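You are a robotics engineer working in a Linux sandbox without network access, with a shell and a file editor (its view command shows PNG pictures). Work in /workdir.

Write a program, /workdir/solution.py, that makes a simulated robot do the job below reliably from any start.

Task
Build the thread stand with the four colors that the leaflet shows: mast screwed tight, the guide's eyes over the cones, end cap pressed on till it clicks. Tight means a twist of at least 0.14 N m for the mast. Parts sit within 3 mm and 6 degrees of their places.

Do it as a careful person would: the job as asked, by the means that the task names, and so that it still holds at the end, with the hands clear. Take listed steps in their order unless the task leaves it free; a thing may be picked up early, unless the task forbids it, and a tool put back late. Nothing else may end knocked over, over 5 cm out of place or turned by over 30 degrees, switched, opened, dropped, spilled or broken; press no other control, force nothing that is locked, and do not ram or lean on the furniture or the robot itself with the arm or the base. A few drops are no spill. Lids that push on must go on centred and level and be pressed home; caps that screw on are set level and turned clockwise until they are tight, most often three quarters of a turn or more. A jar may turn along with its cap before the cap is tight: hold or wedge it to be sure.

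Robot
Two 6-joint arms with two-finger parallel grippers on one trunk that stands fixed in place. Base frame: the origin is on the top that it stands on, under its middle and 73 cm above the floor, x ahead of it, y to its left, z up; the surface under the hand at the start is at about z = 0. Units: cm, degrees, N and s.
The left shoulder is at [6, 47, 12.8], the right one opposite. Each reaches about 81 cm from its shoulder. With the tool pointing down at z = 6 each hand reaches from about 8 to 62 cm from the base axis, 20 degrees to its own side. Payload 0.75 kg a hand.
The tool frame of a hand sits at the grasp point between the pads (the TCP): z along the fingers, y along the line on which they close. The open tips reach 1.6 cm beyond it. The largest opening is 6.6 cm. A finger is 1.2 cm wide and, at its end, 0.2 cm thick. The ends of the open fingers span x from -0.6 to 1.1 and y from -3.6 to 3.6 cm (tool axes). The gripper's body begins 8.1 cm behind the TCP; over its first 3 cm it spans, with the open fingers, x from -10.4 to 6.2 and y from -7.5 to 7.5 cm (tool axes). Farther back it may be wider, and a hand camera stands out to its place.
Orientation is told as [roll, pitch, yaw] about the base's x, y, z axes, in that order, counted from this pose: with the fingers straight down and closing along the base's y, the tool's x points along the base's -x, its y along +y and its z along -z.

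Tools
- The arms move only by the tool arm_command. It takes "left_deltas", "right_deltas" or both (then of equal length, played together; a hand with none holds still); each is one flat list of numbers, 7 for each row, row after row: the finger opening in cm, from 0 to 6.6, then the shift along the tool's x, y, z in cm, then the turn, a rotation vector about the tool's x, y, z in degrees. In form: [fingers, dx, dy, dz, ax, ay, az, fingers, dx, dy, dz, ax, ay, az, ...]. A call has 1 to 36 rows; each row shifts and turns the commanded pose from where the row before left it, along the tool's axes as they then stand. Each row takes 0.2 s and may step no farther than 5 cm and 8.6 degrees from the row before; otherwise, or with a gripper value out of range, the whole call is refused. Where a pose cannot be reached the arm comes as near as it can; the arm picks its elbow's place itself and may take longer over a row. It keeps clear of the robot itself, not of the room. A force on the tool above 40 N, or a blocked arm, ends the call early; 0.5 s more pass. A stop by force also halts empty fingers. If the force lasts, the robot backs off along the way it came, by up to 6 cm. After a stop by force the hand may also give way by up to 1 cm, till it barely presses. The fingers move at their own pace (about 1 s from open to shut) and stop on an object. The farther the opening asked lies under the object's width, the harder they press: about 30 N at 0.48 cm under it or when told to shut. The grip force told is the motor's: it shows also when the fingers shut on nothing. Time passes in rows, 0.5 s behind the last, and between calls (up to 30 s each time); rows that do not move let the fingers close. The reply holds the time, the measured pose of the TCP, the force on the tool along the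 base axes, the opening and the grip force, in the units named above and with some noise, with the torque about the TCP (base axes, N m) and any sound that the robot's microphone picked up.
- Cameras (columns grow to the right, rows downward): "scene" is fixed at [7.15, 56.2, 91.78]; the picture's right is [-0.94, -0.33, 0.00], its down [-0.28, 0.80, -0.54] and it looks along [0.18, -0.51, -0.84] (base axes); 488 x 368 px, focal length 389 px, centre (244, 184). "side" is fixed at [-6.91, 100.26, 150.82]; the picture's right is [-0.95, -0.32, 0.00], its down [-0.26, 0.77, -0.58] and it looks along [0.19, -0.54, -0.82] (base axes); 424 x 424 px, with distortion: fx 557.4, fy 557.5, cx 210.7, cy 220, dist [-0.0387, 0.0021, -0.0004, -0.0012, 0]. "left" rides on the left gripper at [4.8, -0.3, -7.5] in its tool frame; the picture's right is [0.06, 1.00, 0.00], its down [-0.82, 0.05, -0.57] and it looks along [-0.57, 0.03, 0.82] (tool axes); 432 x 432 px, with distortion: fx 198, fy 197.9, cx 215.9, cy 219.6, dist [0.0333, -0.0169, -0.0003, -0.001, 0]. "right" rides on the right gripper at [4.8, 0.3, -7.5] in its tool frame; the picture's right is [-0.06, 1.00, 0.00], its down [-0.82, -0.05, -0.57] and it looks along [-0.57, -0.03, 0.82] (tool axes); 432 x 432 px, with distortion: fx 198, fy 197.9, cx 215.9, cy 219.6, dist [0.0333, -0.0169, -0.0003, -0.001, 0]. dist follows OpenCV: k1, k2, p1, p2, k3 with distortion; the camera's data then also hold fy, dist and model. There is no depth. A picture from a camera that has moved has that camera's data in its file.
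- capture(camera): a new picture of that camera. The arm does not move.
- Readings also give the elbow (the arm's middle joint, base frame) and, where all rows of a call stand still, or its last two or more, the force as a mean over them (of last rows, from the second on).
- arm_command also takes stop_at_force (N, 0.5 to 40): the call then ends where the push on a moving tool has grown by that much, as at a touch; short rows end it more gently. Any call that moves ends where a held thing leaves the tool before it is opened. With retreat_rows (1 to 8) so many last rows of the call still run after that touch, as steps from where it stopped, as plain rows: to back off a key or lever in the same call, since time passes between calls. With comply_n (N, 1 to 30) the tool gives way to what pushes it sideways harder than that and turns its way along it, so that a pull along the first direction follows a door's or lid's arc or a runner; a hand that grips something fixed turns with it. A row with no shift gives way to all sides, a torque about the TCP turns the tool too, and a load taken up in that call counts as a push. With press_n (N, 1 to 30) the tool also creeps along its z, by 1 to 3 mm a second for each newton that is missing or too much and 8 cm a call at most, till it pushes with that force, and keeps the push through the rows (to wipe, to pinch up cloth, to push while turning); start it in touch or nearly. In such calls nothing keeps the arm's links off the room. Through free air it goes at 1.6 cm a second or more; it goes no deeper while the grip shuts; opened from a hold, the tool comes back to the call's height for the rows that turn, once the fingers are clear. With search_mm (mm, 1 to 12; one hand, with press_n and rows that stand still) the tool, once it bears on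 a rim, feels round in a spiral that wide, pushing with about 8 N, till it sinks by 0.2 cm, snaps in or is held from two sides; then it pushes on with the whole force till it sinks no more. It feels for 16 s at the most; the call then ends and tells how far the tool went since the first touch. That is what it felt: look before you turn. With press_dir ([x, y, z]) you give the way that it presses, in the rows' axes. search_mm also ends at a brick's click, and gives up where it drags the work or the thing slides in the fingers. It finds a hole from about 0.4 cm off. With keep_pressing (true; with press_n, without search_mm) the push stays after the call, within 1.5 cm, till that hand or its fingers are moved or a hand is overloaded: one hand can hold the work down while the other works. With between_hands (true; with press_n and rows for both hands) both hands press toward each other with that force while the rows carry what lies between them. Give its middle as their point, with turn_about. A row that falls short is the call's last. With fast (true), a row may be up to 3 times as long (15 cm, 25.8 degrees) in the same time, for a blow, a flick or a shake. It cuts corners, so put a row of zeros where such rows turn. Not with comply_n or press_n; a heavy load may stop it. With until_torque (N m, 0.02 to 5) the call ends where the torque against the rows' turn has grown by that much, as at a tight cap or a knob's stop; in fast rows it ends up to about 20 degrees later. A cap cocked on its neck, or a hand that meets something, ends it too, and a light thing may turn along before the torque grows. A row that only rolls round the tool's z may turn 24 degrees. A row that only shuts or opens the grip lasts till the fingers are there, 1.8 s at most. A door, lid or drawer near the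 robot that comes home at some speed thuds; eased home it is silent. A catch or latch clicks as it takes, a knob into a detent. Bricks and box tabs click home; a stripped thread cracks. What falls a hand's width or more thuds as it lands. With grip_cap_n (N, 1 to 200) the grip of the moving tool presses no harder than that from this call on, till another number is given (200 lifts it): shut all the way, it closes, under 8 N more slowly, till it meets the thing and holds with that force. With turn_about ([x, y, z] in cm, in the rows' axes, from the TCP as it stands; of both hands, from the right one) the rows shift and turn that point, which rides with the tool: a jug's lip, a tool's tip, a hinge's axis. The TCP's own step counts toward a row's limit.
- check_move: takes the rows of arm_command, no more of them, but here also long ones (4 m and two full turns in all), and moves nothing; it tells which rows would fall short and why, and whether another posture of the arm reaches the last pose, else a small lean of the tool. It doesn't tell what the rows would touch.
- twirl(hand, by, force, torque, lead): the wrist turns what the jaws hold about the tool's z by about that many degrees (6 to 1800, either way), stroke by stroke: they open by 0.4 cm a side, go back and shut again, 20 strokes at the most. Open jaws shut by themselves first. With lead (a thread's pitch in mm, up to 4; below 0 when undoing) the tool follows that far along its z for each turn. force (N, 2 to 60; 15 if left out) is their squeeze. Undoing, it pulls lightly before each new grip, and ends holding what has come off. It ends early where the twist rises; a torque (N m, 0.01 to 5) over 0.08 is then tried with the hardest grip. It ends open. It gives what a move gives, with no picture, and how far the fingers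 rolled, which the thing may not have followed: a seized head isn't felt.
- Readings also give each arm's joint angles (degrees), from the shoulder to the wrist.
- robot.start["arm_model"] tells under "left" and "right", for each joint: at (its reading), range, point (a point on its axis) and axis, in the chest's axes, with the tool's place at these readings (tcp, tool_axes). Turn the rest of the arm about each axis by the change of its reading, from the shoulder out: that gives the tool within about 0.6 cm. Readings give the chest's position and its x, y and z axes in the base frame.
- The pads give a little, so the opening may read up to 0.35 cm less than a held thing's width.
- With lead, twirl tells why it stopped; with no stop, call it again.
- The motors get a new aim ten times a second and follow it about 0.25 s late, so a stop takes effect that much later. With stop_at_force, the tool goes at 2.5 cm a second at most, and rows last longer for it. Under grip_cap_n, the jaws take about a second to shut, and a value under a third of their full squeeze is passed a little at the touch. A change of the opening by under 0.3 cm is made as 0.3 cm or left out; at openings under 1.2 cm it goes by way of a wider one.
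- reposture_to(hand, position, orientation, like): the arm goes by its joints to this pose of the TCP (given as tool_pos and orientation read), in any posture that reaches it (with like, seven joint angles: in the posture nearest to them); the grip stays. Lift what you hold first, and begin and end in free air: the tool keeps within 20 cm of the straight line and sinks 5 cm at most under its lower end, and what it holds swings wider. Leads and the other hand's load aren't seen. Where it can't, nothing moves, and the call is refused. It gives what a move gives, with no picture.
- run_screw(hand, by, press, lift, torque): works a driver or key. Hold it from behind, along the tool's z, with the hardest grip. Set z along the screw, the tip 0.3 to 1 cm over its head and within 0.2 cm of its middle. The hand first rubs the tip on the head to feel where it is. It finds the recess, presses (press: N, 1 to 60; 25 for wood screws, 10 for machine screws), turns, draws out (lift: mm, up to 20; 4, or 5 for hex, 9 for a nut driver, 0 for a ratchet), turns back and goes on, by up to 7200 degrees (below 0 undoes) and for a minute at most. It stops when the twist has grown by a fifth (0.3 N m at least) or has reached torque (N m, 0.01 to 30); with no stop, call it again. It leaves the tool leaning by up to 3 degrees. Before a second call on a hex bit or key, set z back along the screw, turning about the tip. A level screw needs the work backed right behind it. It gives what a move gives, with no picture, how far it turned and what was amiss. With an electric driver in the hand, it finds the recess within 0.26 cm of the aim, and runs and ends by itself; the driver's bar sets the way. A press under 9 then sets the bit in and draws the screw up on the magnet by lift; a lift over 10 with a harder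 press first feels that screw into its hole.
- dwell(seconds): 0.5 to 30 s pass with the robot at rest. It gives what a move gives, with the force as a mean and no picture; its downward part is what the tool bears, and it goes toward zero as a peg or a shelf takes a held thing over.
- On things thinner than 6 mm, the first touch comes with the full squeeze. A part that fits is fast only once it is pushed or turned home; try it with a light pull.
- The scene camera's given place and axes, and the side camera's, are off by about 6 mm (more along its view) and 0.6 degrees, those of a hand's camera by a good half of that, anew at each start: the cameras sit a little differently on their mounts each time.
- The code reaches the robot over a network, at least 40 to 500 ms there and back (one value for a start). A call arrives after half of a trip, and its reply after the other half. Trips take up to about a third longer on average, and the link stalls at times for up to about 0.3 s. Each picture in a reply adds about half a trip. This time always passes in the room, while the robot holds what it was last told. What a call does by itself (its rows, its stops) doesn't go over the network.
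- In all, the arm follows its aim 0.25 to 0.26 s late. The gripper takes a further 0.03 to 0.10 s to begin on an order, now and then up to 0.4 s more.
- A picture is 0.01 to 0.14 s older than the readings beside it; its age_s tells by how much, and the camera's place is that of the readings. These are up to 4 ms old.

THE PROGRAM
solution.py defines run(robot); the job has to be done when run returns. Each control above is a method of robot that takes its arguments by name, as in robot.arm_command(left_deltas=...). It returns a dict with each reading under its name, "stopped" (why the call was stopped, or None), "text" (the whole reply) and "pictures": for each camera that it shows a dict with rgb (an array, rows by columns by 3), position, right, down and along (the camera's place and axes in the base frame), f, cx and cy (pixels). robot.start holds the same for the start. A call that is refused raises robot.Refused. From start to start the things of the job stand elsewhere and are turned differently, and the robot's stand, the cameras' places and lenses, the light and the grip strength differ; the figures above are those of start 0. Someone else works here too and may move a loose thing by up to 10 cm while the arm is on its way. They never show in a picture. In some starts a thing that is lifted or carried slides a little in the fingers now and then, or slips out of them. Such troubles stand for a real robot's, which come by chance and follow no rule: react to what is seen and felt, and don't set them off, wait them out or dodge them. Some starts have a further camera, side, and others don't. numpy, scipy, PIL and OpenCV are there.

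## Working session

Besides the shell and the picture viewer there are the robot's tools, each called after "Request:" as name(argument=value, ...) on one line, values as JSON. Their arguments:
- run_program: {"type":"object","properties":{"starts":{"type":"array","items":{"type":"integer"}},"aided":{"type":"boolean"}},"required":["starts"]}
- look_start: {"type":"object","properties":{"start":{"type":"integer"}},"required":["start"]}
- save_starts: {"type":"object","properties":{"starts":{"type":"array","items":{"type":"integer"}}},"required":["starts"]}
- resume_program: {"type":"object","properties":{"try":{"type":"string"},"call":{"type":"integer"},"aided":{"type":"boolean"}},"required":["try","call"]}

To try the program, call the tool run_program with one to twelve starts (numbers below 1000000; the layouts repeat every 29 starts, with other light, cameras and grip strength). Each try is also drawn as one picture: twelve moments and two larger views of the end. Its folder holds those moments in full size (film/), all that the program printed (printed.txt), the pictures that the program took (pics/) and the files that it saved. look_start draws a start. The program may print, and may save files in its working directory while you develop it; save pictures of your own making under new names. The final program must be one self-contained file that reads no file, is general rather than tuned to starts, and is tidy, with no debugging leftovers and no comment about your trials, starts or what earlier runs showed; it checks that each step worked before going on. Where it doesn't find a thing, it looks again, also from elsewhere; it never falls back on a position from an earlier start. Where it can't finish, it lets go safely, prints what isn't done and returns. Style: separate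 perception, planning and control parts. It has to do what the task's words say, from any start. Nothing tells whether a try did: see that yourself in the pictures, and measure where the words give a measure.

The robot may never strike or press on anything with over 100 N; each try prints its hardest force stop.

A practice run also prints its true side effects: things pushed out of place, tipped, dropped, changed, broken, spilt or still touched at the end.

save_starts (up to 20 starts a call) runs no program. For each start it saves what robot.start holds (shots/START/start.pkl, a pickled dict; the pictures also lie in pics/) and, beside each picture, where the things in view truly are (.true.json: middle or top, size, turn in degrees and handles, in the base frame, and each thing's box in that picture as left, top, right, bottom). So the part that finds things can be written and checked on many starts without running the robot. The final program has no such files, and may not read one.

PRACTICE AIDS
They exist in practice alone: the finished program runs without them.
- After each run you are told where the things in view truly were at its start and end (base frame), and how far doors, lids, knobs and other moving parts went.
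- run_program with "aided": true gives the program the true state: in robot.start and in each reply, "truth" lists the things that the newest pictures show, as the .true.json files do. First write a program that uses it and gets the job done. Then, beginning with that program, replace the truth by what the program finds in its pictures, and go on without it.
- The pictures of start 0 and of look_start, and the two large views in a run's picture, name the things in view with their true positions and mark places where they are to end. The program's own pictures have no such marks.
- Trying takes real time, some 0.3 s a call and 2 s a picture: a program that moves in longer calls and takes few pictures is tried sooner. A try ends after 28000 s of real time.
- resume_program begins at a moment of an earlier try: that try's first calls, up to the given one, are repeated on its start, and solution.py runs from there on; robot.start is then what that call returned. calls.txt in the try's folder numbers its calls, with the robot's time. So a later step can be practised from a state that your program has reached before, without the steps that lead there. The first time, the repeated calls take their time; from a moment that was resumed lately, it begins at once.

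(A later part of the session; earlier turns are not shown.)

```bash
cd /workdir && wc -l src/*.py && cat src/55_room.py
```

```text
    14 src/00_head.py
   165 src/10_geometry.py
   160 src/20_models.py
   370 src/30_camera.py
   180 src/40_fit.py
   187 src/50_find.py
   185 src/55_room.py
   147 src/60_space.py
   307 src/65_plan.py
   168 src/70_control.py
   197 src/80_worker.py
   279 src/85_job.py
    18 src/90_run.py
  2377 total
# ======================================================================================
# Perception: keeping track of the room
# ======================================================================================
INVENTORY = {LEAFLET: 1, BASE: 1, PEG_BLOCK: 1, MAST: 1,
             **{CONES[colour]: 1 for colour in ("red", "beige", "blue", "black", "white")},
             HOLDER: 4, GUIDE: 1, CAP: 1}
WIDE_SEARCH = (12, 8, 5, 3, 2)


def contrast(view, shape, pose):
    """How much more of a shape's materials shows just inside its outline than just outside."""
    points, normals = contour(view, [pose(piece) for piece in shape.pieces], finger_hulls(view), spacing=8)
    across = view.project(points)[:, None] + normals[:, None] * np.array([[-12], [-6], [6], [12]])
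    return np.sum(sample(view.share(*shape.materials), across) @ [1, 1, -1, -1]) / (len(points) + 5)


def filling(views, shape, pose, others):
    """How much of a shape the views would show in this pose, and how much of that has its colour."""
    points, shown = pose(shape.skin), []
    for view in views:
        seen = ~hidden(view, points, blockers(view, others, pose(shape.middle)))
        shown.extend(sample(view.share(*shape.materials), view.project(points[seen])))
    return len(shown) / len(points), np.sum(shown) / (len(shown) + 1)


def unsunk(view, shape, pose, board):
    """A small thing's distance shows poorly: a pose that lies too deep is drawn up along the line of sight."""
    corners, sight = pose(shape.corners), view.pose.p - pose(shape.middle)
    return pose.shifted(sight / sight[2] * max(0.0, ground_height(board, corners).min() - corners[:, 2].min()))


def likely_slips(view, shape, prior, pads):
    """The poses into which a held part has most likely slid or pivoted."""
    (along, closing), sinks = view.tool.R.T[:2], np.arange(-1.0, 4.6, 0.5)
    if shape is MAST:
        return ([prior.shifted(-prior.axis * sink) for sink in sinks]
                + [prior.turned(closing * pivot, pads) for pivot in range(-30, 31, 2)])
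    poses = [prior.shifted(along * side - prior.axis * sink).turned(closing * pivot, pads)
             for pivot in range(-100, 101, 10) for sink in sinks for side in (-1, -0.5, 0, 0.5, 1)]
    return sorted(poses, key=lambda pose: -contrast(view, shape, pose))[:20]


def leanings(shape, pose):
    """A pose and, for the mast, those into which it tips on its foot while it is not screwed on."""
    leans = np.vstack([ring(lean, 0.0, count=int(2.2 * lean)) for lean in (3, 6, 9, 12)]) if shape is MAST else []
    return [pose] + [pose.turned(lean) for lean in leans]


def better_fit(near, far):
    """A fit found near the last pose, unless one of those found farther off is plainly better."""
    best = max(far, key=lambda fit: fit.support)
    return best if best.holds(0.68, 20) and best.support > near.support + 3 + 0.1 * near.count else near


def backdrop(view, mast, base):
    """The place on the base, in its own frame, before which a view shows the socket of a held mast."""
    eye, rim = base.local(view.pose.p), base.local(mast(UP * SOCKET_HEIGHT))
    return eye + (rim - eye) * (BOSS[2] - eye[2]) / (rim[2] - eye[2])


def fit_load(view, load, others):
    """Finds a held part in the hand's picture; it may have slid or pivoted between the pads.
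    Before the boss, whose edge is much like its own, the mast's socket can't be made out."""
    def fitted(prior, **options):
        spread = (3, 3, 0.01 if load.shape is MAST else 3, 0.25, 0.25, 0.4)
        return fit_pose([view], load.shape, prior, spread, others, pivot=prior.local(pads), **options)

    prior, pads = view.tool @ load.pose, view.tool([0, 0, 1.1])
    bases = [part.pose for part in others if part.shape is BASE]
    if load.shape is MAST and any(flat_distance(backdrop(view, prior, base), BOSS) < 2.4 for base in bases):
        view.carried = [Part(MAST, prior)]
        return False
    starts = [prior] + [prior.turned(turn, pads) for turn in ring(1.0, 0.0, count=4) if load.shape is MAST]
    fit = best_fit(fitted(prior, start=start) for start in starts)
    if fit.share < 0.75 or load.shape is MAST:  # its dark collar may seem to fit where it has slid away
        fit = better_fit(fit, [fitted(slip, reaches=WIDE_SEARCH) for slip in likely_slips(view, load.shape, prior, pads)])
    load.unseen = 0 if fit.holds(0.45, 20) else load.unseen + 1
    if not load.unseen:
        load.pose = view.tool.inverse() @ fit.pose
    view.carried = [Part(load.shape, view.tool @ load.pose)]
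    return not load.unseen


class Room:
    """The board and the parts that lie about or are fitted to the base."""

    def __init__(self, calibration):
        self.calibration, self.parts = calibration, []
        self.feet = [chain.shoulder for chain in calibration.chains.values()]

    @property
    def board(self):
        return self.calibration.board

    def all(self, shape):
        return [part for part in self.parts if part.shape is shape]

    def one(self, shape):
        for part in self.all(shape):
            return part
        raise Trouble(f"the {shape.name} is not in sight")

    def others(self, part):
        return [other for other in self.parts if other is not part]

    def place(self, part, pose):
        part.pose = pose
        base = self.one(BASE)
        if part.seat:
            part.seat = base.pose.inverse() @ pose
        for other in self.parts:
            if other.seat:
                other.pose = base.pose @ other.seat

    def refit(self, part, views):
        """Follows a part in new views, first taking it that it rests as it did; tells whether it is there."""
        others = self.others(part)
        level = lies_level(part.shape, part.pose, self.board)
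        tilt, height = (0.05, 0.03) if level else {BASE: (0.1, 0.05), GUIDE: (5.0, 0.2)}.get(part.shape, (1.0, 0.2))
        yaw = 0.05 if part.shape.spins and part.pose.tilt < 3 else 5
        prior = flat_pose(*part.pose.p, part.pose.yaw) if level and part.pose.tilt < 3 else part.pose
        fit = fit_pose(views, part.shape, prior, (tilt, tilt, yaw, 1, 1, height), others)
        if not fit.holds(0.8, 15):
            fit = better_fit(fit, [fit_pose(views, part.shape, prior, (tilt, tilt, 2 * yaw, 1.5, 1.5, height), others, WIDE_SEARCH)])
        enough, tilt = (0.55, 3) if part.shape in (BASE, MAST) else (0.8, 6)
        if not (part.screwed or fit.holds(enough, 15)):
            fit = better_fit(fit, [fit_pose(views, part.shape, start, (tilt, tilt, 2 * yaw, 1.5, 1.5, 0.5), others, WIDE_SEARCH)
                                   for start in leanings(part.shape, part.pose)])
        there = fit.holds(0.65, 45) if part.screwed else fit.holds(0.8, 15) or fit.holds()
        if there:
            self.place(part, unsunk(views[0], CAP, fit.pose, self.board) if part.shape is CAP else fit.pose)
        return there

    def check(self, view):
        """Raises Trouble if a loose part that should show in a view is gone."""
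        for part in self.parts:
            if part.seat or part.doubted or part.shape in (LEAFLET, MAST) or np.linalg.norm(part.middle - view.pose.p) > 32:
                continue
            shown, coloured = filling([view], part.shape, part.pose, self.others(part))
            if shown > 0.6 and coloured < 0.12:
                part.doubted = True
                raise Trouble(f"a {part.shape.name} is no longer where it was")

    def _confirm(self, part, views):
        near = [view for view in nearest_views(views, part.middle, 7) if np.linalg.norm(view.pose.p - part.middle) < 50]
        return part.seat or part.shape is LEAFLET or len(near) < 2 or self.refit(part, near)

    def _find_on_pin(self, views, shape, poses):
        """Adds a part that sits on a pin, in about one of these poses."""
        if any(flat_distance(part.pose.p, poses[0].p) < 2.5 for part in self.all(shape)):
            return
        views, spread = nearest_views(views, poses[0](shape.pieces[0].mean(0)), 7), (3, 3, 2, 0.15, 0.15, 0.4)
        fit = best_fit(fit_pose(views, shape, pose, spread, self.parts, WIDE_SEARCH[1:])
                       for station in poses for pose in leanings(shape, station))
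        if fit.holds() and filling(views, shape, fit.pose, self.parts)[1] > 0.25:
            self.parts.append(Part(shape, fit.pose))

    def _find_base(self, chart):
        fitted = [part for part in self.parts if part.seat]
        self.parts = [part for part in self.parts if not part.seat]
        self.parts += [Part(BASE, fit.pose) for fit in find_parts(chart, self, BASE, 1)] + fitted
        if fitted:
            self.place(self.one(BASE), self.one(BASE).pose)

    def take_stock(self, views, held=(), step=None):
        """Keeps the parts that the views bear out and searches them for the rest. The part of the
        step that is under way may be on its pin."""
        def missing(shape):
            return INVENTORY[shape] - len(self.all(shape)) - held.count(shape)

        self.parts = [part for part in self.parts if self._confirm(part, views)]
        middle = self.board.p[1]
        chart = MaterialMap(views, (8, middle - 62), (72, middle + 62))
        for shape in INVENTORY:
            if step and shape is step.shape and missing(shape):
                self._find_on_pin(views, shape, step.stations(self.one(BASE).pose))
            if not missing(shape):
                continue
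            if shape is BASE:
                self._find_base(chart)
            elif shape is MAST:
                for block in self.all(PEG_BLOCK):
                    self._find_on_pin(views, MAST, [block.pose.raised(PEG_BLOCK_TOP)])
            else:
                self.parts += [Part(shape, fit.pose) for fit in find_parts(chart, self, shape, missing(shape))]
```

```bash
cd /workdir && cat src/85_job.py
```

```text
# ======================================================================================
# Control: the assembly
# ======================================================================================
TIGHT = 0.27  # N m as read at the wrist, with its friction; the mast needs 0.14
FIRMEST_PUSH = 33.0  # N
FEELING_STEP = 0.22
ALIGNED = 1.6  # degrees between the guide's bar and the row of cones


def has_slid(before, after):
    """Whether two poses of a held part differ by more than their measuring does."""
    change = before.inverse() @ after
    return abs(change.p[2]) > 0.4 or change.tilt > 5


class Assembler(Worker):
    """Fits the parts to the base."""

    def aim(self, arm, step):
        """Looks at the load and at what it goes onto: its pose on the seat, as this arm reckons places.
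        A mast that is screwed on moves with the base."""
        room, hover, view = self.room, arm.pose, self.look(arm)
        base, support, with_base = room.one(BASE), room.one(step.support), False
        for turn, shift in enumerate(peeks(self.space(arm), view, support)):
            if turn or shift.any():
                self.slide(arm, hover, hover.shifted(shift))
                view = self.look(arm)
            if support is not base:
                with_base |= room.refit(base, [view]) and support.screwed
            if room.refit(support, [view]):
                break
        else:
            if not with_base:
                raise Trouble(f"the {step.support.name} is not where it was")
        seat = Pose(support.pose(step.on_support), base.pose.R)
        seat, held = arm.pose @ view.tool.inverse() @ seat, arm.pose @ arm.load.pose
        return Pose(seat.p, swing(held.axis, seat.axis) @ held.R) if step.shape.spins else seat

    def feel(self, arm, foot, top, up, play):
        """Lowers the tool in small steps, keeping its point `foot` centred, past the pose `top` at which that
        meets a pin. Returns whether it went on, and how far off centre it was when it last went freely."""
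        q = arm.solve(top)
        if q is None:
            raise Trouble("the pin is out of reach")
        down = arm.steer(q, foot) @ -up
        self.hands.follow({arm: np.array([arm.q, q - HOVER * down, q - 1.0 * down])}, 1.0)
        lag, pauses, offset, miss = 0.0, 5, np.zeros(3), arm.pose(foot) - top(foot)
        while lag < (0.25 if miss @ up < 0.12 else 0.7) and miss @ up > -0.5 and arm.force @ up < 20:
            height, side = miss @ up, miss - up * (miss @ up)
            if lag < 0.1 or height > 0.12:
                offset = side
            pause = pauses > 0 and np.linalg.norm(side) > 0.65 * play and 0.02 < height < 0.4
            pauses, step = pauses - pause, 0.0 if pause else FEELING_STEP
            self.hands.nudge(arm, -side - up * step, foot)
            miss = arm.pose(foot) - top(foot)
            sunk = height - miss @ up
            lag = 0.0 if sunk > 0.6 * FEELING_STEP else max(0.0, lag + 0.73 * step - sunk)
        return miss @ up <= -0.5, offset

    def still_held(self, arm, pose):
        """Looks whether the load is at this pose in the fingers."""
        self.look(arm)
        return not (arm.load.doubted or has_slid(pose, arm.load.pose))

    def lower(self, arm, seat):
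        """Takes a load that has gone onto its pin down to its seat; tells whether it got there.
        The mast is pushed on a little: beside its stud, it would sink farther."""
        before, is_mast = arm.load.pose, arm.load.shape is MAST
        if not self.still_held(arm, before):
            return False
        side = seat.local(arm.pose(before.p))[:2]
        self.slide(arm, seat @ Pose((*side, -0.3)) @ before.inverse(), speed=0.9, free=False)
        for _ in range(2 * is_mast):
            self.slide(arm, arm.pose.shifted(-0.4 * seat.axis), speed=0.9, free=False)
        height = seat.local(arm.pose(before.p))[2]
        return (abs(height) < 0.45 if is_mast else height < 0.8) and self.still_held(arm, before)

    def start_thread(self, arm):
        """Turns the mast that has just been set on its stud, so that the thread holds it upright."""
        mast = arm.pose @ arm.load.pose
        tools = strokes(Space(self.room, arm, arm.opening), mast.shifted(-0.15 * mast.axis), arm.load.pose.inverse())[0]
        if len(tools) > 1:
            self.hands.follow({arm: np.array([arm.solve(tool) for tool in tools[:17]])}, 3.0, free=False, until_torque=0.1)

    def insert(self, arm, step, tool):
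        """Puts the load on its seat, feeling round for the pin if it misses, unless it slides in the fingers."""
        handling, up, planned = step.handling, self.room.one(BASE).pose.axis, arm.load.pose
        hover = tool.shifted(up * (handling.entry + HOVER))
        self.travel(arm, self.space(arm).drawn_in(hover.shifted(up * HOVER), (0, 0.6, 1.2, 1.8)) or hover)
        search, self.hands.heard = Search(handling.play), ""
        for _ in range(20):
            seat, aimed = self.aim(arm, step), search.likeliest()
            if arm.load.doubted or has_slid(planned, arm.load.pose):
                return
            top = (seat @ arm.load.pose.inverse()).shifted(aimed + up * handling.entry)
            on, offset = self.feel(arm, arm.load.pose.p, top, up, handling.play)
            if on and self.lower(arm, seat):
                break
            search.missed(aimed + offset)
            self.slide(arm, arm.pose.shifted(up * (HOVER + (top.p - arm.pose.p) @ up)), speed=1.0)
        else:
            raise Trouble(f"the {step.shape.name} does not go onto its pin")
        if step.shape is MAST:
            self.start_thread(arm)
        base = self.room.one(BASE)
        view = self.release(arm, Pose(self.room.one(step.support).pose(step.on_support), seat.R))
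        self.room.refit(base, [view])

    def seated(self, step):
        """Whether the step's part is on its seat; from then on it moves with the base."""
        base = self.room.one(BASE).pose
        for part in self.room.all(step.shape):
            if step.accepts(base, part.pose):
                part.seat = base.inverse() @ part.pose
                return True
        return False

    def fit(self, step):
        """Brings a part to its seat, from wherever it lies or is held."""
        for _ in range(8):
            if self.seated(step):
                return
            if not any(arm.load for arm in self.arms):
                if step.shape is CAP:
                    self.inspect(self.room.one(CAP))
                planner = Planner(self.room, self.arms, step)
                part, *how = planner.grasp()
                self.pick(part, *how, planner.lift(part.pose))
            for arm in [arm for arm in self.arms if arm.load]:
                self.park(self.hands.other(arm))
                planner, hold = Planner(self.room, self.arms, step), held(arm.load, arm.width)
                tool, final = (planner.aside(arm, hold), False) if arm.load.doubted else planner.destination(arm, hold)
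                if final:
                    self.insert(arm, step, tool)
                else:
                    self.put_down(arm, tool)
        raise Trouble(f"the {step.shape.name} does not sit right")

    def tighten(self, arm, path):
        """Turns on in small steps with the hardest grip; tells whether the mast got tight."""
        twists = []
        for q in joint_steps(path, 2)[1:]:
            self.hands.send({arm: arm.rows([q]) + arm.still(2)})
            twists.append(-arm.torque @ arm.pose.axis)
            if twists[-1] >= TIGHT or sum(twist > 0.7 * TIGHT for twist in twists) >= 4:
                return True
            if len(twists) >= 8 and max(twists[-3:]) < 0.1:
                break
        return False

    def screw(self):
        """Turns the mast home stroke by stroke with a light grip, then tight with a hard one."""
        room, hands = self.room, self.hands
        mast, base = room.one(MAST), room.one(BASE)
        arm, hold = screwing_plan(room, self.arms, mast)
        self.park(hands.other(arm))
        arm.grip, space = hold.wide, Space(room, arm, hold.wide, ignore=mast)
        tools = stroke(space, mast.pose, hold.pose)
        self.travel(arm, space.backed(tools[len(tools) // 2]))
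        view = self.look(arm)
        if not (room.refit(base, [view]) and room.refit(mast, [view])):
            raise Trouble("the mast is not where it was")
        axis = arm.pose @ view.tool.inverse() @ thread_axis(base.pose, mast.pose)
        tools = stroke(space, axis, hold.pose)
        path = np.array([arm.solve(tool) for tool in tools])
        at, turned, snug, tight = len(tools) // 2, 0, False, False
        self.slide(arm, tools[at])
        while not tight and turned < 9 * 360:
            hands.follow({arm: np.vstack([arm.q, path[at::-1]])}, 4.2)
            self.settle(arm, tools[0], 0.12)
            hands.set_grip(arm, 0, grip_cap_n=200 if snug else 12)
            if abs(arm.opening - hold.width) > 0.7:
                raise Trouble("the fingers did not close on the mast as they should")
            own = path - path[0] + arm.q
            if snug:
                tight = snug = self.tighten(arm, own)
            else:
                snug = hands.follow({arm: own}, 4.2, free=False, until_torque=0.1)
            at = int(joint_distance(path, arm.q).argmin())
            turned += 10 * at
            hands.relax(arm)
            hands.set_grip(arm, hold.wide, grip_cap_n=200)
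            arm.resume()
        self.back_off(arm)
        room.place(mast, base.pose @ Pose(BOSS + UP * MAST_SEATED))
        mast.screwed = tight
        view = self.look(arm)
        if not (room.refit(base, [view]) and tight):
            raise Trouble("the mast does not get tight")
        room.refit(mast, [view])

    def clicked(self):
        return "snap" in self.hands.heard or "click" in self.hands.heard

    def press_cap(self):
        """Presses on the cap's dome with the shut finger tips, harder and harder, till it clicks."""
        room, hands = self.room, self.hands
        cap, up = room.one(CAP), room.one(BASE).pose.axis
        arm, hold = touching_plan(room, self.arms, cap, DOME_HOLDS)
        self.park(hands.other(arm))
        arm.grip, tool, before = hold.wide, cap.pose @ hold.pose, cap.middle
        self.travel(arm, self.space(arm).backed(tool))
        view = self.look(arm)
        if not room.refit(cap, [view]):
            raise Trouble("the end cap is not where it was")
        tool = arm.pose @ view.tool.inverse() @ tool.shifted(cap.middle - before + 0.2 * up)
        hands.set_grip(arm, 0)
        self.feel(arm, hold.pose.local(UP * CAP_HEIGHT), tool, up, 0.3)
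        q = arm.q
        for force in range(6, 49, 3):
            if not self.clicked() and arm.force @ up < FIRMEST_PUSH:
                hands.send({arm: arm.rows([q + arm.bend(q, -force * up)]) + arm.still(2)})
        hands.relax(arm)
        self.back_off(arm)
        if not self.clicked():
            raise Trouble("the end cap does not click")

    def align_guide(self):
        """Checks that the guide's eyes are over the cones. If not, the fingers shut where its bar should be."""
        room, hands = self.room, self.hands
        guide, base = room.one(GUIDE), room.one(BASE)
        arm, hold = touching_plan(room, self.arms, guide, BAR_HOLDS)
        self.park(hands.other(arm))
        arm.grip = hold.wide
        self.travel(arm, self.space(arm).backed(guide.pose @ hold.pose))
        for tolerance in (ALIGNED, ALIGNED, ALIGNED, 2 * ALIGNED):
            view = self.look(arm)
            room.refit(base, [view])
            if not room.refit(guide, [view]):
                raise Trouble("the thread guide is not where it was")
            if abs(guide.seat.yaw) < tolerance:
                return
            tool = arm.pose @ view.tool.inverse() @ guide.pose @ flat_pose(0, 0, 0, -guide.seat.yaw) @ hold.pose
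            self.slide(arm, tool)
            self.settle(arm, tool, 0.1)
            hands.set_grip(arm, 0, grip_cap_n=8)
            hands.set_grip(arm, hold.wide, grip_cap_n=200)
            self.back_off(arm)
        raise Trouble("the guide's eyes are not over the cones")

    def do(self, step):
        self.fit(step)
        if step.shape is MAST:
            self.screw()
        elif step.shape is CAP:
            if not self.clicked():
                self.press_cap()
            self.align_guide()

    def read_leaflet(self):
        """Surveys the table until all parts are found and the leaflet's colours are plain."""
        views = self.first_survey()
        for turn in range(1, 5):
            leaflets = self.room.all(LEAFLET)
            colours = read_colours(views, leaflets[0].pose, self.room.parts) if leaflets else None
            if colours and (turn > 2 or all(len(self.room.all(shape)) >= count for shape, count in INVENTORY.items())):
                return colours
            views = views + self.survey(turn)
        raise Trouble("the leaflet can't be read")

    def persist(self, step, troubles):
        """Does a step; after trouble it looks over the table and takes the step up from what it sees."""
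        for attempt in range(6):
            try:
                if attempt:
                    self.recover()
                    self.survey(attempt - 1, step)
                return self.do(step)
            except troubles as trouble:
                print(f"{step.shape.name}: {trouble}")
        raise Trouble(f"gave up on the {step.shape.name}")

    def clear_hands(self, step):
        """Sets down what is still held for a step, and parks both arms."""
        self.recover()
        for arm in [arm for arm in self.arms if arm.load]:
            self.put_down(arm, Planner(self.room, self.arms, step).aside(arm, held(arm.load, arm.width)))
        for arm in sorted(self.arms, key=lambda arm: abs(arm.pose.p[1])):
            self.park(arm)
```

```bash
cd /workdir && cat src/80_worker.py
```

```text
# ======================================================================================
# Control: looking, picking and placing
# ======================================================================================
# Tool poses (x, y, z, yaw, lean) of the left hand, mirrored for the right one, that overlook the table.
INNER_SURVEY = [(27, 17, 30, -35, 0), (31, 19, 30, -80, -12), (30, 24, 30, 100, 0)]
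OUTER_SURVEY = [(26, 20, 30, 10, 15), (35, 30, 30, -20, -7), (36, 38, 31, 80, -5), (30, 47, 31, 30, -10),
                (38, 50, 30, -70, 12)]
PARKING = [(25, 36, 33, -20, 0), (24, 28, 35, -35, 0), (30, 44, 35, -10, 0), (32, 32, 38, -25, 0)]
EMPTY = 0.4  # fingers shut farther than this hold nothing


def mirrored(arm, spot, shift=(0, 0, 0)):
    x, y, z, yaw, lean = spot
    side = 1 if arm.hand == "left" else -1
    return tool_pose(np.array([x, side * y, z]) + shift, side * yaw, lean)


class Worker:
    """Single moves of the hands among the parts."""

    def __init__(self, robot):
        self.hands = Hands(robot)
        self.arms, self.room = self.hands.arms, Room(self.hands.calibration)

    def space(self, arm):
        return Space(self.room, arm, max(arm.grip, arm.opening), arm.load, extra=[self.hands.other(arm).cloud()])

    def travel(self, arm, pose):
        space, goal = self.space(arm), arm.solve(pose)
        if goal is not None and space.gap(goal, low=True) > 0.3:
            for clearance, speed in ((3.5, 3.6), (1.5, 2.2)):
                path = space.route(arm.q, goal, clearance)
                if path is not None:
                    self.hands.follow({arm: path}, speed)
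                    return
        raise Trouble(f"there is no free way for the {arm.hand} hand")

    def slide(self, arm, *poses, speed=2.0, free=True):
        """Moves along straight lines."""
        path = [arm.line(start, goal) for start, goal in zip((arm.pose,) + poses, poses)]
        self.hands.follow({arm: np.vstack(path)}, speed, free)

    def settle(self, arm, pose, tolerance):
        """Brings the fingers to where a pose has them, within a tolerance sideways."""
        for _ in range(4):
            miss = pose.p - arm.pose.p
            if np.hypot(*miss[:2]) < tolerance and abs(miss[2]) < 0.2:
                return
            self.hands.nudge(arm, miss, (0, 0, 0))

    def park(self, arm):
        spots, space = [mirrored(arm, spot) for spot in PARKING], self.space(arm)
        if min(np.linalg.norm(arm.pose.p - spot.p) for spot in spots) > 2:
            self.travel(arm, max(spots, key=lambda spot: min(space.gap(arm.solve(spot)), 4.0)))

    def back_off(self, arm):
        space = self.space(arm)
        pose = space.backed(arm.pose) or space.backed(arm.pose, BACK_OFF / 2)
        if pose:
            self.slide(arm, pose, speed=1.6, free=False)
            arm.resume()

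    def look(self, arm):
        view = self.hands.look(arm)
        if arm.load:
            if arm.opening < EMPTY:
                raise Trouble(f"the {arm.load.shape.name} has slipped out of the fingers")
            if fit_load(view, arm.load, self.room.parts):
                arm.width = arm.opening
            arm.load.doubted = abs(arm.opening - arm.width) > 0.15 or arm.load.unseen > 1
        self.room.check(view)
        return view

    def sweep(self, arms, spots, shift, take):
        """Pictures from survey poses, which lie above everything on the table."""
        views = []
        for spot in spots:
            self.hands.follow({arm: joint_path([arm.q, arm.solve(mirrored(arm, spot, shift))]) for arm in arms}, 4.2)
            views += [take(arm) for arm in arms]
        return views

    def first_survey(self):
        """Looks over the table, calibrates the arms on the board and finds the parts."""
        hands, calibration = self.hands, self.hands.calibration
        views = [hands.picture(arm) for arm in self.arms]
        hands.follow({arm: joint_path([arm.q, arm.q - [0, 10, 0, 0, 0, 0]]) for arm in self.arms})
        for shift in ((0, 0, 0), (2, 0, 2), (-2, 0, 1)):
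            views += self.sweep(self.arms, INNER_SURVEY, np.array(shift), hands.picture)
            calibration.seed_board(views)
            views += self.sweep(self.arms, OUTER_SURVEY, shift + self.board_shift(), hands.picture)
            if calibration.solve(views) > 0.9:
                self.room.take_stock(views)
                return views
        raise Trouble("the arms can't be calibrated on the board")

    def board_shift(self):
        return np.array([0.0, np.clip(self.room.board.p[1], -10, 10), 0.0])

    def survey(self, turn, step=None):
        """Looks over the table again with the empty hands, from other places for each turn."""
        arms = [arm for arm in self.arms if not arm.load]
        shift = np.array([(0, 0, 2), (3, 0, 2), (-2, 0, 3)][turn % 3])
        for arm in sorted(self.arms, key=lambda arm: abs(arm.pose.p[1])):
            self.park(arm)
        for arm in arms:
            arm.grip = FULL_OPENING
            self.travel(arm, mirrored(arm, INNER_SURVEY[0], shift))
        views = self.sweep(arms, INNER_SURVEY, shift, self.hands.look)
        views += self.sweep(arms, OUTER_SURVEY, shift + self.board_shift(), self.hands.look)
        self.room.take_stock(views, [arm.load.shape for arm in self.arms if arm.load], step)
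        return views

    def inspect(self, part):
        """Tells from close by, and from several sides, how a small part lies."""
        arm = min(self.arms, key=lambda arm: flat_distance(arm.chain.shoulder, part.middle))
        self.park(self.hands.other(arm))
        arm.grip, views = FULL_OPENING, []
        for pose in side_views(self.space(arm), part.middle):
            self.travel(arm, pose)
            views.append(self.look(arm))
        floor = np.r_[part.middle[:2], ground_height(self.room.board, part.middle)]
        self.room.parts.remove(part)
        fit = fit_resting(views, part.shape, [part.pose] + [pose.shifted(floor) for pose in rest_poses(part.shape)], self.room)
        if not fit.holds():
            raise Trouble(f"the {part.shape.name} is not where it was")
        part.pose = fit.pose
        self.room.parts.append(part)

    def pick(self, part, arm, hold, tool, lift):
        """Picks a part up, unless a last look shows that it has to be planned anew."""
        self.park(self.hands.other(arm))
        arm.grip, before = hold.wide, part.pose
        self.travel(arm, self.space(arm).backed(tool))
        views = [self.look(arm)]
        if not self.room.refit(part, views) and filling(views, part.shape, part.pose, self.room.others(part))[1] < 0.45:
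            raise Trouble(f"the {part.shape.name} is not where it was")
        planned, tool = tool, part.pose @ before.inverse() @ tool
        if np.linalg.norm(tool.p - planned.p) > 1.0:
            return
        self.slide(arm, tool @ Pose((0, 0, -0.5)))
        self.settle(arm, tool, 0.18)
        self.hands.set_grip(arm, 0)
        if abs(arm.opening - hold.width) > 0.7:
            raise Trouble(f"the fingers did not close on the {part.shape.name} as they should")
        self.take_over(arm, part, tool.p)
        righted = arm.pose.turned(rotvec(swing(part.pose.axis, lift)) * (part.shape is MAST), part.pose.p)
        self.slide(arm, righted, righted.shifted(lift), speed=1.2)
        self.look(arm)

    def take_over(self, arm, part, grasped):
        """Makes a part the arm's load. The fingers have centred its point `grasped` between them."""
        self.room.parts.remove(part)
        pose = (arm.pose.inverse() @ part.pose).shifted([0, -arm.pose.local(grasped)[1], 0])
        arm.load, arm.width = Part(part.shape, pose), arm.opening

    def release(self, arm, pose):
        """Lets go of the load, which should come to rest at a pose, and sees where it is."""
        part = Part(arm.load.shape, pose)
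        self.hands.relax(arm)
        arm.load = None
        self.room.parts.append(part)
        self.hands.set_grip(arm, arm.opening + 1.5)
        arm.resume()
        self.back_off(arm)
        view = self.hands.look(arm)
        if not self.room.refit(part, [view]):
            self.room.parts.remove(part)
            raise Trouble(f"the {part.shape.name} is not where it was put")
        return view

    def put_down(self, arm, tool):
        self.travel(arm, tool.raised(LIFT))
        self.look(arm)
        ground = ground_height(self.room.board, tool.p)
        tool = tool.raised(ground - (tool @ arm.load.pose)(arm.load.shape.corners)[:, 2].min())
        self.slide(arm, tool.raised(0.6))
        self.slide(arm, tool.raised(-0.35), speed=0.5, free=False)
        pose = arm.pose @ arm.load.pose
        self.release(arm, flat_pose(*pose.p[:2], ground, pose.yaw))

    def recover(self):
        """After trouble: forgets a load that is gone, opens empty hands and draws them clear."""
        self.hands.send({arm: arm.still() for arm in self.arms}, grip_cap_n=200)
        for arm in self.arms:
            if arm.opening < EMPTY:
                arm.load = None
            if not arm.load and arm.grip == 0:
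                self.hands.relax(arm)
                self.hands.set_grip(arm, arm.opening + 2)
            if arm.load:
                fit_load(self.hands.look(arm), arm.load, self.room.parts)
            if arm.load and self.space(arm).gap(arm.q) < 1:
                poses = [arm.pose.raised(height) for height in np.arange(0, HANDLING[arm.load.shape].entry + 3, 0.5)]
                self.slide(arm, [pose for pose in poses if arm.solve(pose) is not None][-1], speed=1.2, free=False)
            elif not arm.load and self.space(arm).gap(arm.q) < 2.5:
                self.back_off(arm)
            arm.resume()
```

```bash
cd /workdir && cat src/20_models.py src/40_fit.py
```

```text
# ======================================================================================
# What the parts and the hands look like (cm, each in its own frame, z up from its foot)
# ======================================================================================
def ring(radius, z, x=0.0, y=0.0, count=40):
    angles = np.arange(count) * 2 * np.pi / count
    return np.stack([x + radius * np.cos(angles), y + radius * np.sin(angles), np.full(count, z)], 1)


def lathe(*profile, x=0.0, y=0.0):
    """Points of a convex body of revolution, from (radius, z) pairs."""
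    return np.vstack([ring(radius, z, x, y) for radius, z in profile])


def block(xs, ys, zs):
    return np.array(list(itertools.product(xs, ys, zs)), float)


def surface(pieces):
    """Points spread over convex pieces, under a centimetre apart."""
    points = []
    for piece in pieces:
        for triangle in piece[ConvexHull(piece).simplices]:
            n = int(np.ptp(triangle, axis=0).max() / 0.5) + 1
            a, b = np.triu_indices(n + 1)
            points.append(np.stack([a, b - a, n - b], 1) @ triangle / n)
    points = np.vstack(points)
    return points[np.unique(np.round(points / 0.8), axis=0, return_index=True)[1]]


class Shape:
    """Convex pieces whose outline shows in some materials, and holes (rim, the way it faces).
    `plain` pieces have no colour of their own, at most telling `rims`; `shiny` ones show part of their
    outline; `bulk` only takes up room. `rests` are the tilts at which the thing can lie on level ground."""

    def __init__(self, name, pieces, materials=(), holes=(), plain=(), rims=(), shiny=(), bulk=(), rests=(0,), spins=False):
        self.name, self.pieces, self.materials, self.plain = name, list(pieces), tuple(materials), [*plain, *shiny]
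        self.holes, self.rims, self.shiny, self.rests, self.spins = list(holes), list(rims), list(shiny), rests, spins
        self.solids = self.pieces + self.plain + list(bulk)
        self.corners = np.vstack(self.solids)
        self.middle = (self.corners.min(0) + self.corners.max(0)) / 2

    def faces(self):
        return [np.unique(ConvexHull(piece).equations.round(3), axis=0) for piece in self.solids]

    def cloud(self):
        return surface(self.solids)

    def skin(self):
        """Points on the coloured surface."""
        return surface(self.pieces)

    def distances(self, points, coloured=False):
        """For each point, a lower bound of its distance; negative inside."""
        faces = self.faces[:len(self.pieces)] if coloured else self.faces
        return np.min([(face[:, :3] @ points.T + face[:, 3:]).max(0) for face in faces], axis=0)

    def distance(self, points):
        """The least of these distances, up to 6 cm."""
        near = ((points > self.corners.min(0) - 6) & (points < self.corners.max(0) + 6)).all(1)
        return self.distances(points[near]).min(initial=6.0)


FINGER_SECTIONS = [(1.6, -0.65, 0.65, 0.25), (-1.5, -0.95, 1.2, 1.3), (-4.5, -1.5, 1.9, 2.8), (-8.1, -2.0, 2.4, 4.2)]
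FULL_OPENING = 6.6


@functools.lru_cache(maxsize=None)
def finger_shape(opening):
    """The two fingers and their carriages in the tool's frame."""
    blade = np.vstack([block((x0, x1), (0.0, thick), (z,)) for z, x0, x1, thick in FINGER_SECTIONS])
    carriage = block((-1.0, 2.95), (1.3, 3.1), (-8.1, -5.0))
    return Shape("fingers", [(piece + [0, opening / 2, 0]) * [1, side, 1] for piece in (blade, carriage) for side in (-1, 1)])


HAND_BODY = Shape("hand", [block((-3.5, 3.5), (-7.5, 7.5), (-12.5, -8.1)),
                           block((-10.5, 0.0), (-2.8, 2.8), (-14.0, -8.1)),
                           block((0.0, 6.3), (-2.5, 2.5), (-11.0, -7.0)),
                           block((-3.8, 3.8), (-3.8, 3.8), (-23.0, -12.0))])
TRUNK = Shape("trunk", [lathe((6.0, 0.0), (6.0, 4.0)), lathe((4.0, 4.0), (3.0, 13.0), (1.0, 40.0))])
ARM_FOOT = lathe(*((8.3, z) for z in (-11, -8, -5, -2, 1)))  # points that a hand must keep off, from its shoulder

PLATE_TOP = 1.5
PINS = np.array([(u, -2.55, PLATE_TOP) for u in (-11.25, -3.75, 3.75, 11.25)])
PIN_LENGTH = 6.3
BOSS = np.array([0.0, 3.75, 2.5])
STUD_LENGTH = 1.7
PLAIN_PATCHES = BOSS + [(-4.0, -1.05, 0), (4.0, -1.05, 0), (0, -3.15, 0), (0, 4.55, 0)]
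PLATE_CORNERS = [(13.65, -4.55), (13.65, -0.05), (2.73, 4.52)]
PLATE = np.vstack([lathe((1.35, 0.5), (1.35, PLATE_TOP), x=side * x, y=y) for x, y in PLATE_CORNERS for side in (-1, 1)])
BASE = Shape("base", [PLATE, lathe((1.3, PLATE_TOP), (1.3, BOSS[2]), y=BOSS[1])], ("slate", "black"),
             plain=[lathe((0.4, BOSS[2]), (0.4, BOSS[2] + STUD_LENGTH), y=BOSS[1])],
             shiny=[lathe((0.29, 0.0), (0.29, PIN_LENGTH - 0.25), (0.2, PIN_LENGTH)) + pin for pin in PINS],
             bulk=[block((-12, 12), (-4, 0), (0, 0.5))])

HOLDER_FLANGE = 0.4
HOLDER = Shape("cone holder", [lathe((2.64, 0.0), (2.64, HOLDER_FLANGE)),
                               lathe((2.05, HOLDER_FLANGE), (1.63, 3.55), (1.37, 4.1))],
               ("yellow",), [(ring(0.32, 4.1), UP), (ring(0.32, 0.0), -UP)], rests=(0, 108, 180), spins=True)

THREAD_COLOURS = ("blue", "white", "black", "beige", "red")
CONES = {colour: Shape(colour + " cone", [lathe((2.8, 1.03), (1.86, 9.8))], (colour,), [(ring(0.69, 11.0), UP)],
                       plain=[lathe((2.3, 0.0), (2.2, 1.03)), lathe((1.31, 9.8), (1.19, 11.0))],
                       rests=(0, 96), spins=True) for colour in THREAD_COLOURS}

SOCKET_HEIGHT, COLLAR = 1.9, (18.25, 19.95)
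MAST_LENGTH = 22.5
MAST_STARTED, MAST_SEATED = 0.84, 0.3  # its foot over the boss, at the thread's start and end
MAST = Shape("mast", [lathe((1.25, COLLAR[0]), (1.25, COLLAR[1]))], ("black", "slate"),
             plain=[lathe((0.9, 0.0), (0.9, SOCKET_HEIGHT)), lathe((0.45, SOCKET_HEIGHT), (0.45, COLLAR[0])),
                    lathe((0.4, COLLAR[1]), (0.4, MAST_LENGTH))],
             rims=[(ring(0.9, SOCKET_HEIGHT), UP), (ring(1.27, COLLAR[1] - 0.02), UP)], spins=True)
PEG_BLOCK_TOP = 1.6
PEG_BLOCK = Shape("peg block", [block((-3.0, 3.0), (-3.0, 3.0), (PEG_BLOCK_TOP - 0.01, PEG_BLOCK_TOP))], ("beige",),
                  bulk=[block((-3.0, 3.0), (-3.0, 3.0), (0.0, PEG_BLOCK_TOP))])

HUB_HEIGHT = 1.4
GUIDE = Shape("thread guide",
              [block((-1.3, 1.3), (-1.3, 1.3), (0.0, HUB_HEIGHT)), block((-0.6, 0.6), (-4.9, 0.0), (0.1, 1.3)),
               np.vstack([block((-11.95, 11.95), (-5.4, -4.4), (0.1, 1.3)), block((-11.95, 11.95), (-5.3, -4.5), (0.0, 1.4))])],
              ("white", "slate"), [(ring(0.46, HUB_HEIGHT), UP)],
              plain=[lathe((0.7, 1.1), (0.7, 1.3), x=x, y=y - BOSS[1]) for x, y, _ in PINS])

CAP_HEIGHT = 2.0
CAP = Shape("end cap", [lathe((1.1, 0.0), (1.1, 1.65), (0.75, 1.86), (0.2, CAP_HEIGHT))], ("black", "slate"),
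            rests=(0, 90, 180), spins=True)


def on_leaflet(spots, lift=0.0):
    """Points of the leaning sheet, from (right, up) places on it."""
    right, up = np.moveaxis(np.asarray(spots, float), -1, 0)
    return np.stack([0.5 * up - lift, -right, 0.866 * up], -1)


# The leaflet is known by its two dark drawings of the base. Each cone is drawn in its step and
# in the finished stand, in the order of PINS; bare paper lies beside each drawing.
LEAFLET_PLATES = [[(1.33, 1.85), (1.33, 5.6), (8.3, 8.53), (11.78, 8.53), (18.7, 5.6), (18.7, 1.85)],
                  [(-19.63, 22.0), (-18.9, 23.1), (-13.85, 23.15), (-10.66, 21.83), (-10.66, 21.1), (-11.3, 20.46)]]
LEAFLET = Shape("leaflet", [np.vstack([on_leaflet(plate), on_leaflet(plate, 0.02)]) for plate in LEAFLET_PLATES],
                ("black", "slate"),
                bulk=[np.vstack([block((0.0, 19.8), (-21, 21), (0.0,)), on_leaflet([(-21, 30.6), (21, 30.6)])])])
LEAFLET_CONES = [[(1.99, 24.05), (-12.87, 4.7)], [(3.97, 23.76), (-11.05, 4.4)],
                 [(16.12, 24.05), (-9.24, 4.07)], [(18.2, 23.65), (-7.48, 3.8)]]
LEAFLET_PAPER = [[(6.5, 24.0), (-15.0, 5.0)], [(6.5, 24.0), (-11.5, 7.2)],
                 [(13.0, 25.8), (-7.5, 7.0)], [(13.0, 25.8), (-5.0, 4.5)]]


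class Part:
    """A thing in the room: its shape, where it is believed to be and, once fitted, its seat on the base."""

    def __init__(self, shape, pose):
        self.shape, self.pose, self.seat = shape, pose, None
        self.doubted = self.screwed = False
        self.unseen = 0  # looks in a row that did not show it in the fingers

    @property
    def middle(self):
        return self.pose(self.shape.middle)
# ======================================================================================
# Perception: fitting shapes to pictures
# ======================================================================================
QUARTER_TURN = np.array([[0.0, -1.0], [1.0, 0.0]])


def before_lens(local, nearest=0.7):
    """The part of a convex piece, in a camera's frame, that lies ahead of it."""
    ahead = local[:, 2] > nearest
    a, b = local[ahead][::len(local) // 200 + 1, None], local[~ahead][::len(local) // 200 + 1]
    cuts = a + (b - a) * (nearest - a[..., 2:]) / (b[:, 2:] - a[..., 2:])
    return np.vstack([local[ahead], cuts.reshape(-1, 3)])


def hulls_of(view, pieces):
    """Outlines of convex pieces in the undistorted picture: (corners, their points in space)."""
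    found = []
    for points in pieces:
        local = before_lens(view.pose.local(points))
        if len(local) >= 3:
            xy = local[:, :2] / local[:, 2:] * view.focal[0]
            order = cv2.convexHull(xy.astype(np.float32), returnPoints=False)[:, 0]
            if len(order) >= 3:
                found.append((xy[order], view.pose(local[order])))
    return found


def covered(xy, corners, margin):
    """Which points lie in a convex outline grown by a margin (pixels)."""
    hit = ((xy > corners.min(0) - margin - 1) & (xy < corners.max(0) + margin + 1)).all(1)
    if hit.any():
        out = unit(np.roll(corners, -1, 0) - corners) @ QUARTER_TURN
        hit[hit] = (xy[hit] @ out.T - np.sum(corners * out, 1)).max(1) < margin
    return hit


def finger_hulls(view):
    if "fingers" not in view.cache:
        view.cache["fingers"] = hulls_of(view, [view.tool(p) for p in finger_shape(round(view.opening, 1)).pieces])
    return view.cache["fingers"]


def blockers(view, others, target=None):
    """Outlines of the fingers, their load and those other parts that may stand in front of a point."""
    limit = np.inf if target is None else np.linalg.norm(target - view.pose.p)
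    pieces = [part.pose(piece) for part in [*others, *view.carried] for piece in part.shape.solids
              if part.shape not in (BASE, PEG_BLOCK, LEAFLET)]
    return finger_hulls(view) + hulls_of(view, [p for p in pieces if np.linalg.norm(p.mean(0) - view.pose.p) < limit])


def look_alike_hulls(view, shape, others):
    """Outlines of the parts against which a shape doesn't stand out."""
    return hulls_of(view, [part.pose(piece) for part in others for piece in part.shape.pieces
                           if part.shape is not LEAFLET and set(shape.materials) & set(part.shape.materials)])


def hidden(view, points, hulls, margin=3.0):
    """Which points lie outside the picture or behind one of these outlines."""
    local = view.pose.local(points)
    xy = local[:, :2] / np.maximum(local[:, 2:], 0.5) * view.focal[0]
    out = ~view.inside(view.project(points), 4)
    for corners, _ in hulls:
        out |= covered(xy, corners, margin)
    return out


def contour(view, pieces, in_front, masks=(), spacing=2.5, margin=3.0):
    """Points along the joint outline of convex pieces, with their outward normals in the picture.
    What lies behind the outlines `in_front`, or within those of the `masks`, is left out."""
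    hulls = hulls_of(view, pieces)
    points, normals = [np.zeros((0, 3))], [np.zeros((0, 2))]
    for hull in hulls:
        corners, space = (np.vstack([loop, loop[:1]]) for loop in hull)
        beyond = (np.abs(corners) > view.size / 2) * np.sign(corners)
        in_sight = ~(beyond[1:] * beyond[:-1] > 0).any(1)
        length = np.r_[0, np.cumsum(np.minimum(np.linalg.norm(np.diff(corners, axis=0), axis=1), 400) * in_sight + 1e-6)]
        count = int(np.clip(length[-1] / spacing, 16, 300))
        at = np.interp((np.arange(count) + 0.5) * length[-1] / count, length, np.arange(len(length)))
        edge = np.minimum(at.astype(int), len(corners) - 2)
        along = space[edge + 1] - space[edge]
        found = space[edge] + along * (at - edge)[:, None]
        normal = unit(view.project(found + 0.01 * unit(along)) - view.project(found)) @ QUARTER_TURN
        keep = ~hidden(view, found, in_front, margin) & (length[-1] > 20)
        local = view.pose.local(found)
        xy = local[:, :2] / local[:, 2:] * view.focal[0]
        for other, _ in hulls:
            keep &= ~covered(xy + normal, other, 0.0)
        for other, _ in masks:
            keep &= ~covered(xy, other, 1.0)
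        points.append(found[keep])
        normals.append(normal[keep])
    return np.vstack(points), np.vstack(normals)


def find_edges(view, uv, normal, inside, reach, faint=False):
    """Along each normal, the colour step that leaves the region `inside`, or any step where there is no
    such region or its edge is faint: (offset, quality)."""
    offsets = np.arange(-reach - 3, reach + 3.01, 0.5)
    tangent = normal @ QUARTER_TURN
    lines = uv[:, None, None] + normal[:, None, None] * offsets[:, None, None] + tangent[:, None, None] * np.array([[-1.0], [0.0], [1.0]])
    colour = ndimage.gaussian_filter1d(sample(view.tone(), lines).mean(2), 1.2, axis=1)
    step = np.linalg.norm(colour[:, 7:-3] - colour[:, 3:-7], axis=2)
    score = np.sqrt(step) * 0.5
    if inside is not None:
        member = sample(inside, lines).mean(2)
        leaving = member[:, :-10] + member[:, 1:-9] - member[:, 10:] - member[:, 9:-1]
        score *= np.maximum(leaving, 0.5 * np.reshape(faint, (-1, 1)))
    score *= (step >= np.roll(step, 1, 1)) & (step >= np.roll(step, -1, 1))
    score *= 1 / (1 + (offsets[5:-5] / (1.5 * reach)) ** 2)
    shift, strength = peak_offsets(score, offsets[5:-5], step)
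    return shift, np.clip(strength / 0.25, 0, 1) ** 2 * view.inside(uv + normal * shift[:, None], 3)


def outlines(view, shape, pose, in_front, alike):
    """The edges that a shape should show: (points, normals, the region that they bound or None, which
    points may be too faint to see). Faint are shiny pieces and what stands before the outlines `alike`."""
    def faces_camera(rim, facing):
        return (pose.R @ facing) @ unit(view.pose.p - pose(rim.mean(0))) > 0.3

    masks = hulls_of(view, [pose(piece) for piece in shape.plain])
    points, normals = contour(view, [pose(piece) for piece in shape.pieces], in_front, masks)
    found = [(points, normals, view.share(*shape.materials), hidden(view, points, alike, 1.0)),
             contour(view, [pose(piece) for piece in shape.shiny], in_front, spacing=1.5) + (None, True)]
    for rim, facing in shape.holes:
        if faces_camera(rim, facing):
            points, normals = contour(view, [pose(rim)], in_front)
            found.append((points, -normals, view.light(), False))
    for rim, facing in shape.rims:
        if faces_camera(rim, facing) and np.linalg.norm(view.pose.p - pose(rim.mean(0))) > 11:  # closer, it shows double
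            over = [pose(piece) for piece in shape.pieces + shape.plain if (piece @ facing).min() > rim[0] @ facing - 0.01]
            found.append(contour(view, [pose(rim)], in_front + hulls_of(view, over), (), 1.0, 1.0) + (None, False))
    return [edges for edges in found if len(edges[0]) >= 6]


class Fit:
    """A fitted pose with the share of the outline that bears it out, how many points that is, a grade
    that also counts how closely they do, and its support: what speaks for it less what speaks against it."""

    def __init__(self, pose, misfits=()):
        misfits = np.r_[misfits, np.inf]
        self.pose, self.share, self.count = pose, np.mean(misfits < 1.0), int(np.sum(misfits < 1.0))
        self.grade = np.mean(1 / (1 + (misfits / 0.7) ** 2))
        self.support = (self.grade - 0.35) * len(misfits)

    def holds(self, share=0.55, count=25):
        return self.share >= share and self.count >= count


def best_fit(fits):
    return max(fits, key=lambda fit: fit.grade)


def fit_pose(views, shape, prior, spread, others=(), reaches=(6, 3, 2), start=None, pivot=(0, 0, 0)):
    """Moves a shape until its outline lies on the edges in the pictures. `spread` is how far it may stray
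    from the prior pose: turn (degrees) about its point `pivot`, and shift (cm), along the base's axes."""
    pose, weights = start or prior, np.array(spread, float) ** -2.0
    target = None if shape is BASE else pose(shape.pieces[0].mean(0))
    obstructions = [(blockers(view, others, target), look_alike_hulls(view, shape, others)) for view in views]
    for reach in reaches:
        slopes, misfits, qualities, faint = [], [], [], []
        for view, (in_front, alike) in zip(views, obstructions):
            for points, normal, inside, excused in outlines(view, shape, pose, in_front, alike):
                uv = view.project(points)
                offset, quality = find_edges(view, uv, normal, inside, reach, excused)
                push = np.stack([np.sum((view.project(points + 0.01 * e) - uv) * normal, 1) for e in np.eye(3)], 1) / 0.01
                slopes.append(np.hstack([np.radians(cross(points - pose(pivot), push)), push]))
                misfits.append(offset)
                qualities.append(quality)
                faint.append(np.broadcast_to(excused, len(points)))
        if not slopes:
            return Fit(pose)
        slope, misfit, quality = np.vstack(slopes), np.concatenate(misfits), np.concatenate(qualities)
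        strayed, step = np.r_[rotvec(pose.R @ prior.R.T), pose(pivot) - prior(pivot)], np.zeros(6)
        for scale in reach * np.array([1.0, 0.6, 0.4, 0.3, 0.25]):
            weight = quality / (1 + ((misfit - slope @ step) / scale) ** 2) ** 2 / max(scale, 1.0) ** 2
            step = np.linalg.solve(slope.T @ (slope * weight[:, None]) + np.diag(weights),
                                   slope.T @ (misfit * weight) - weights * strayed)
        pose = pose.turned(step[:3], pose(pivot)).shifted(step[3:])
    left = np.where(quality > 0.3, np.abs(misfit - slope @ step), np.inf)
    return Fit(pose, left[(left < 1.0) | ~np.concatenate(faint)])
```

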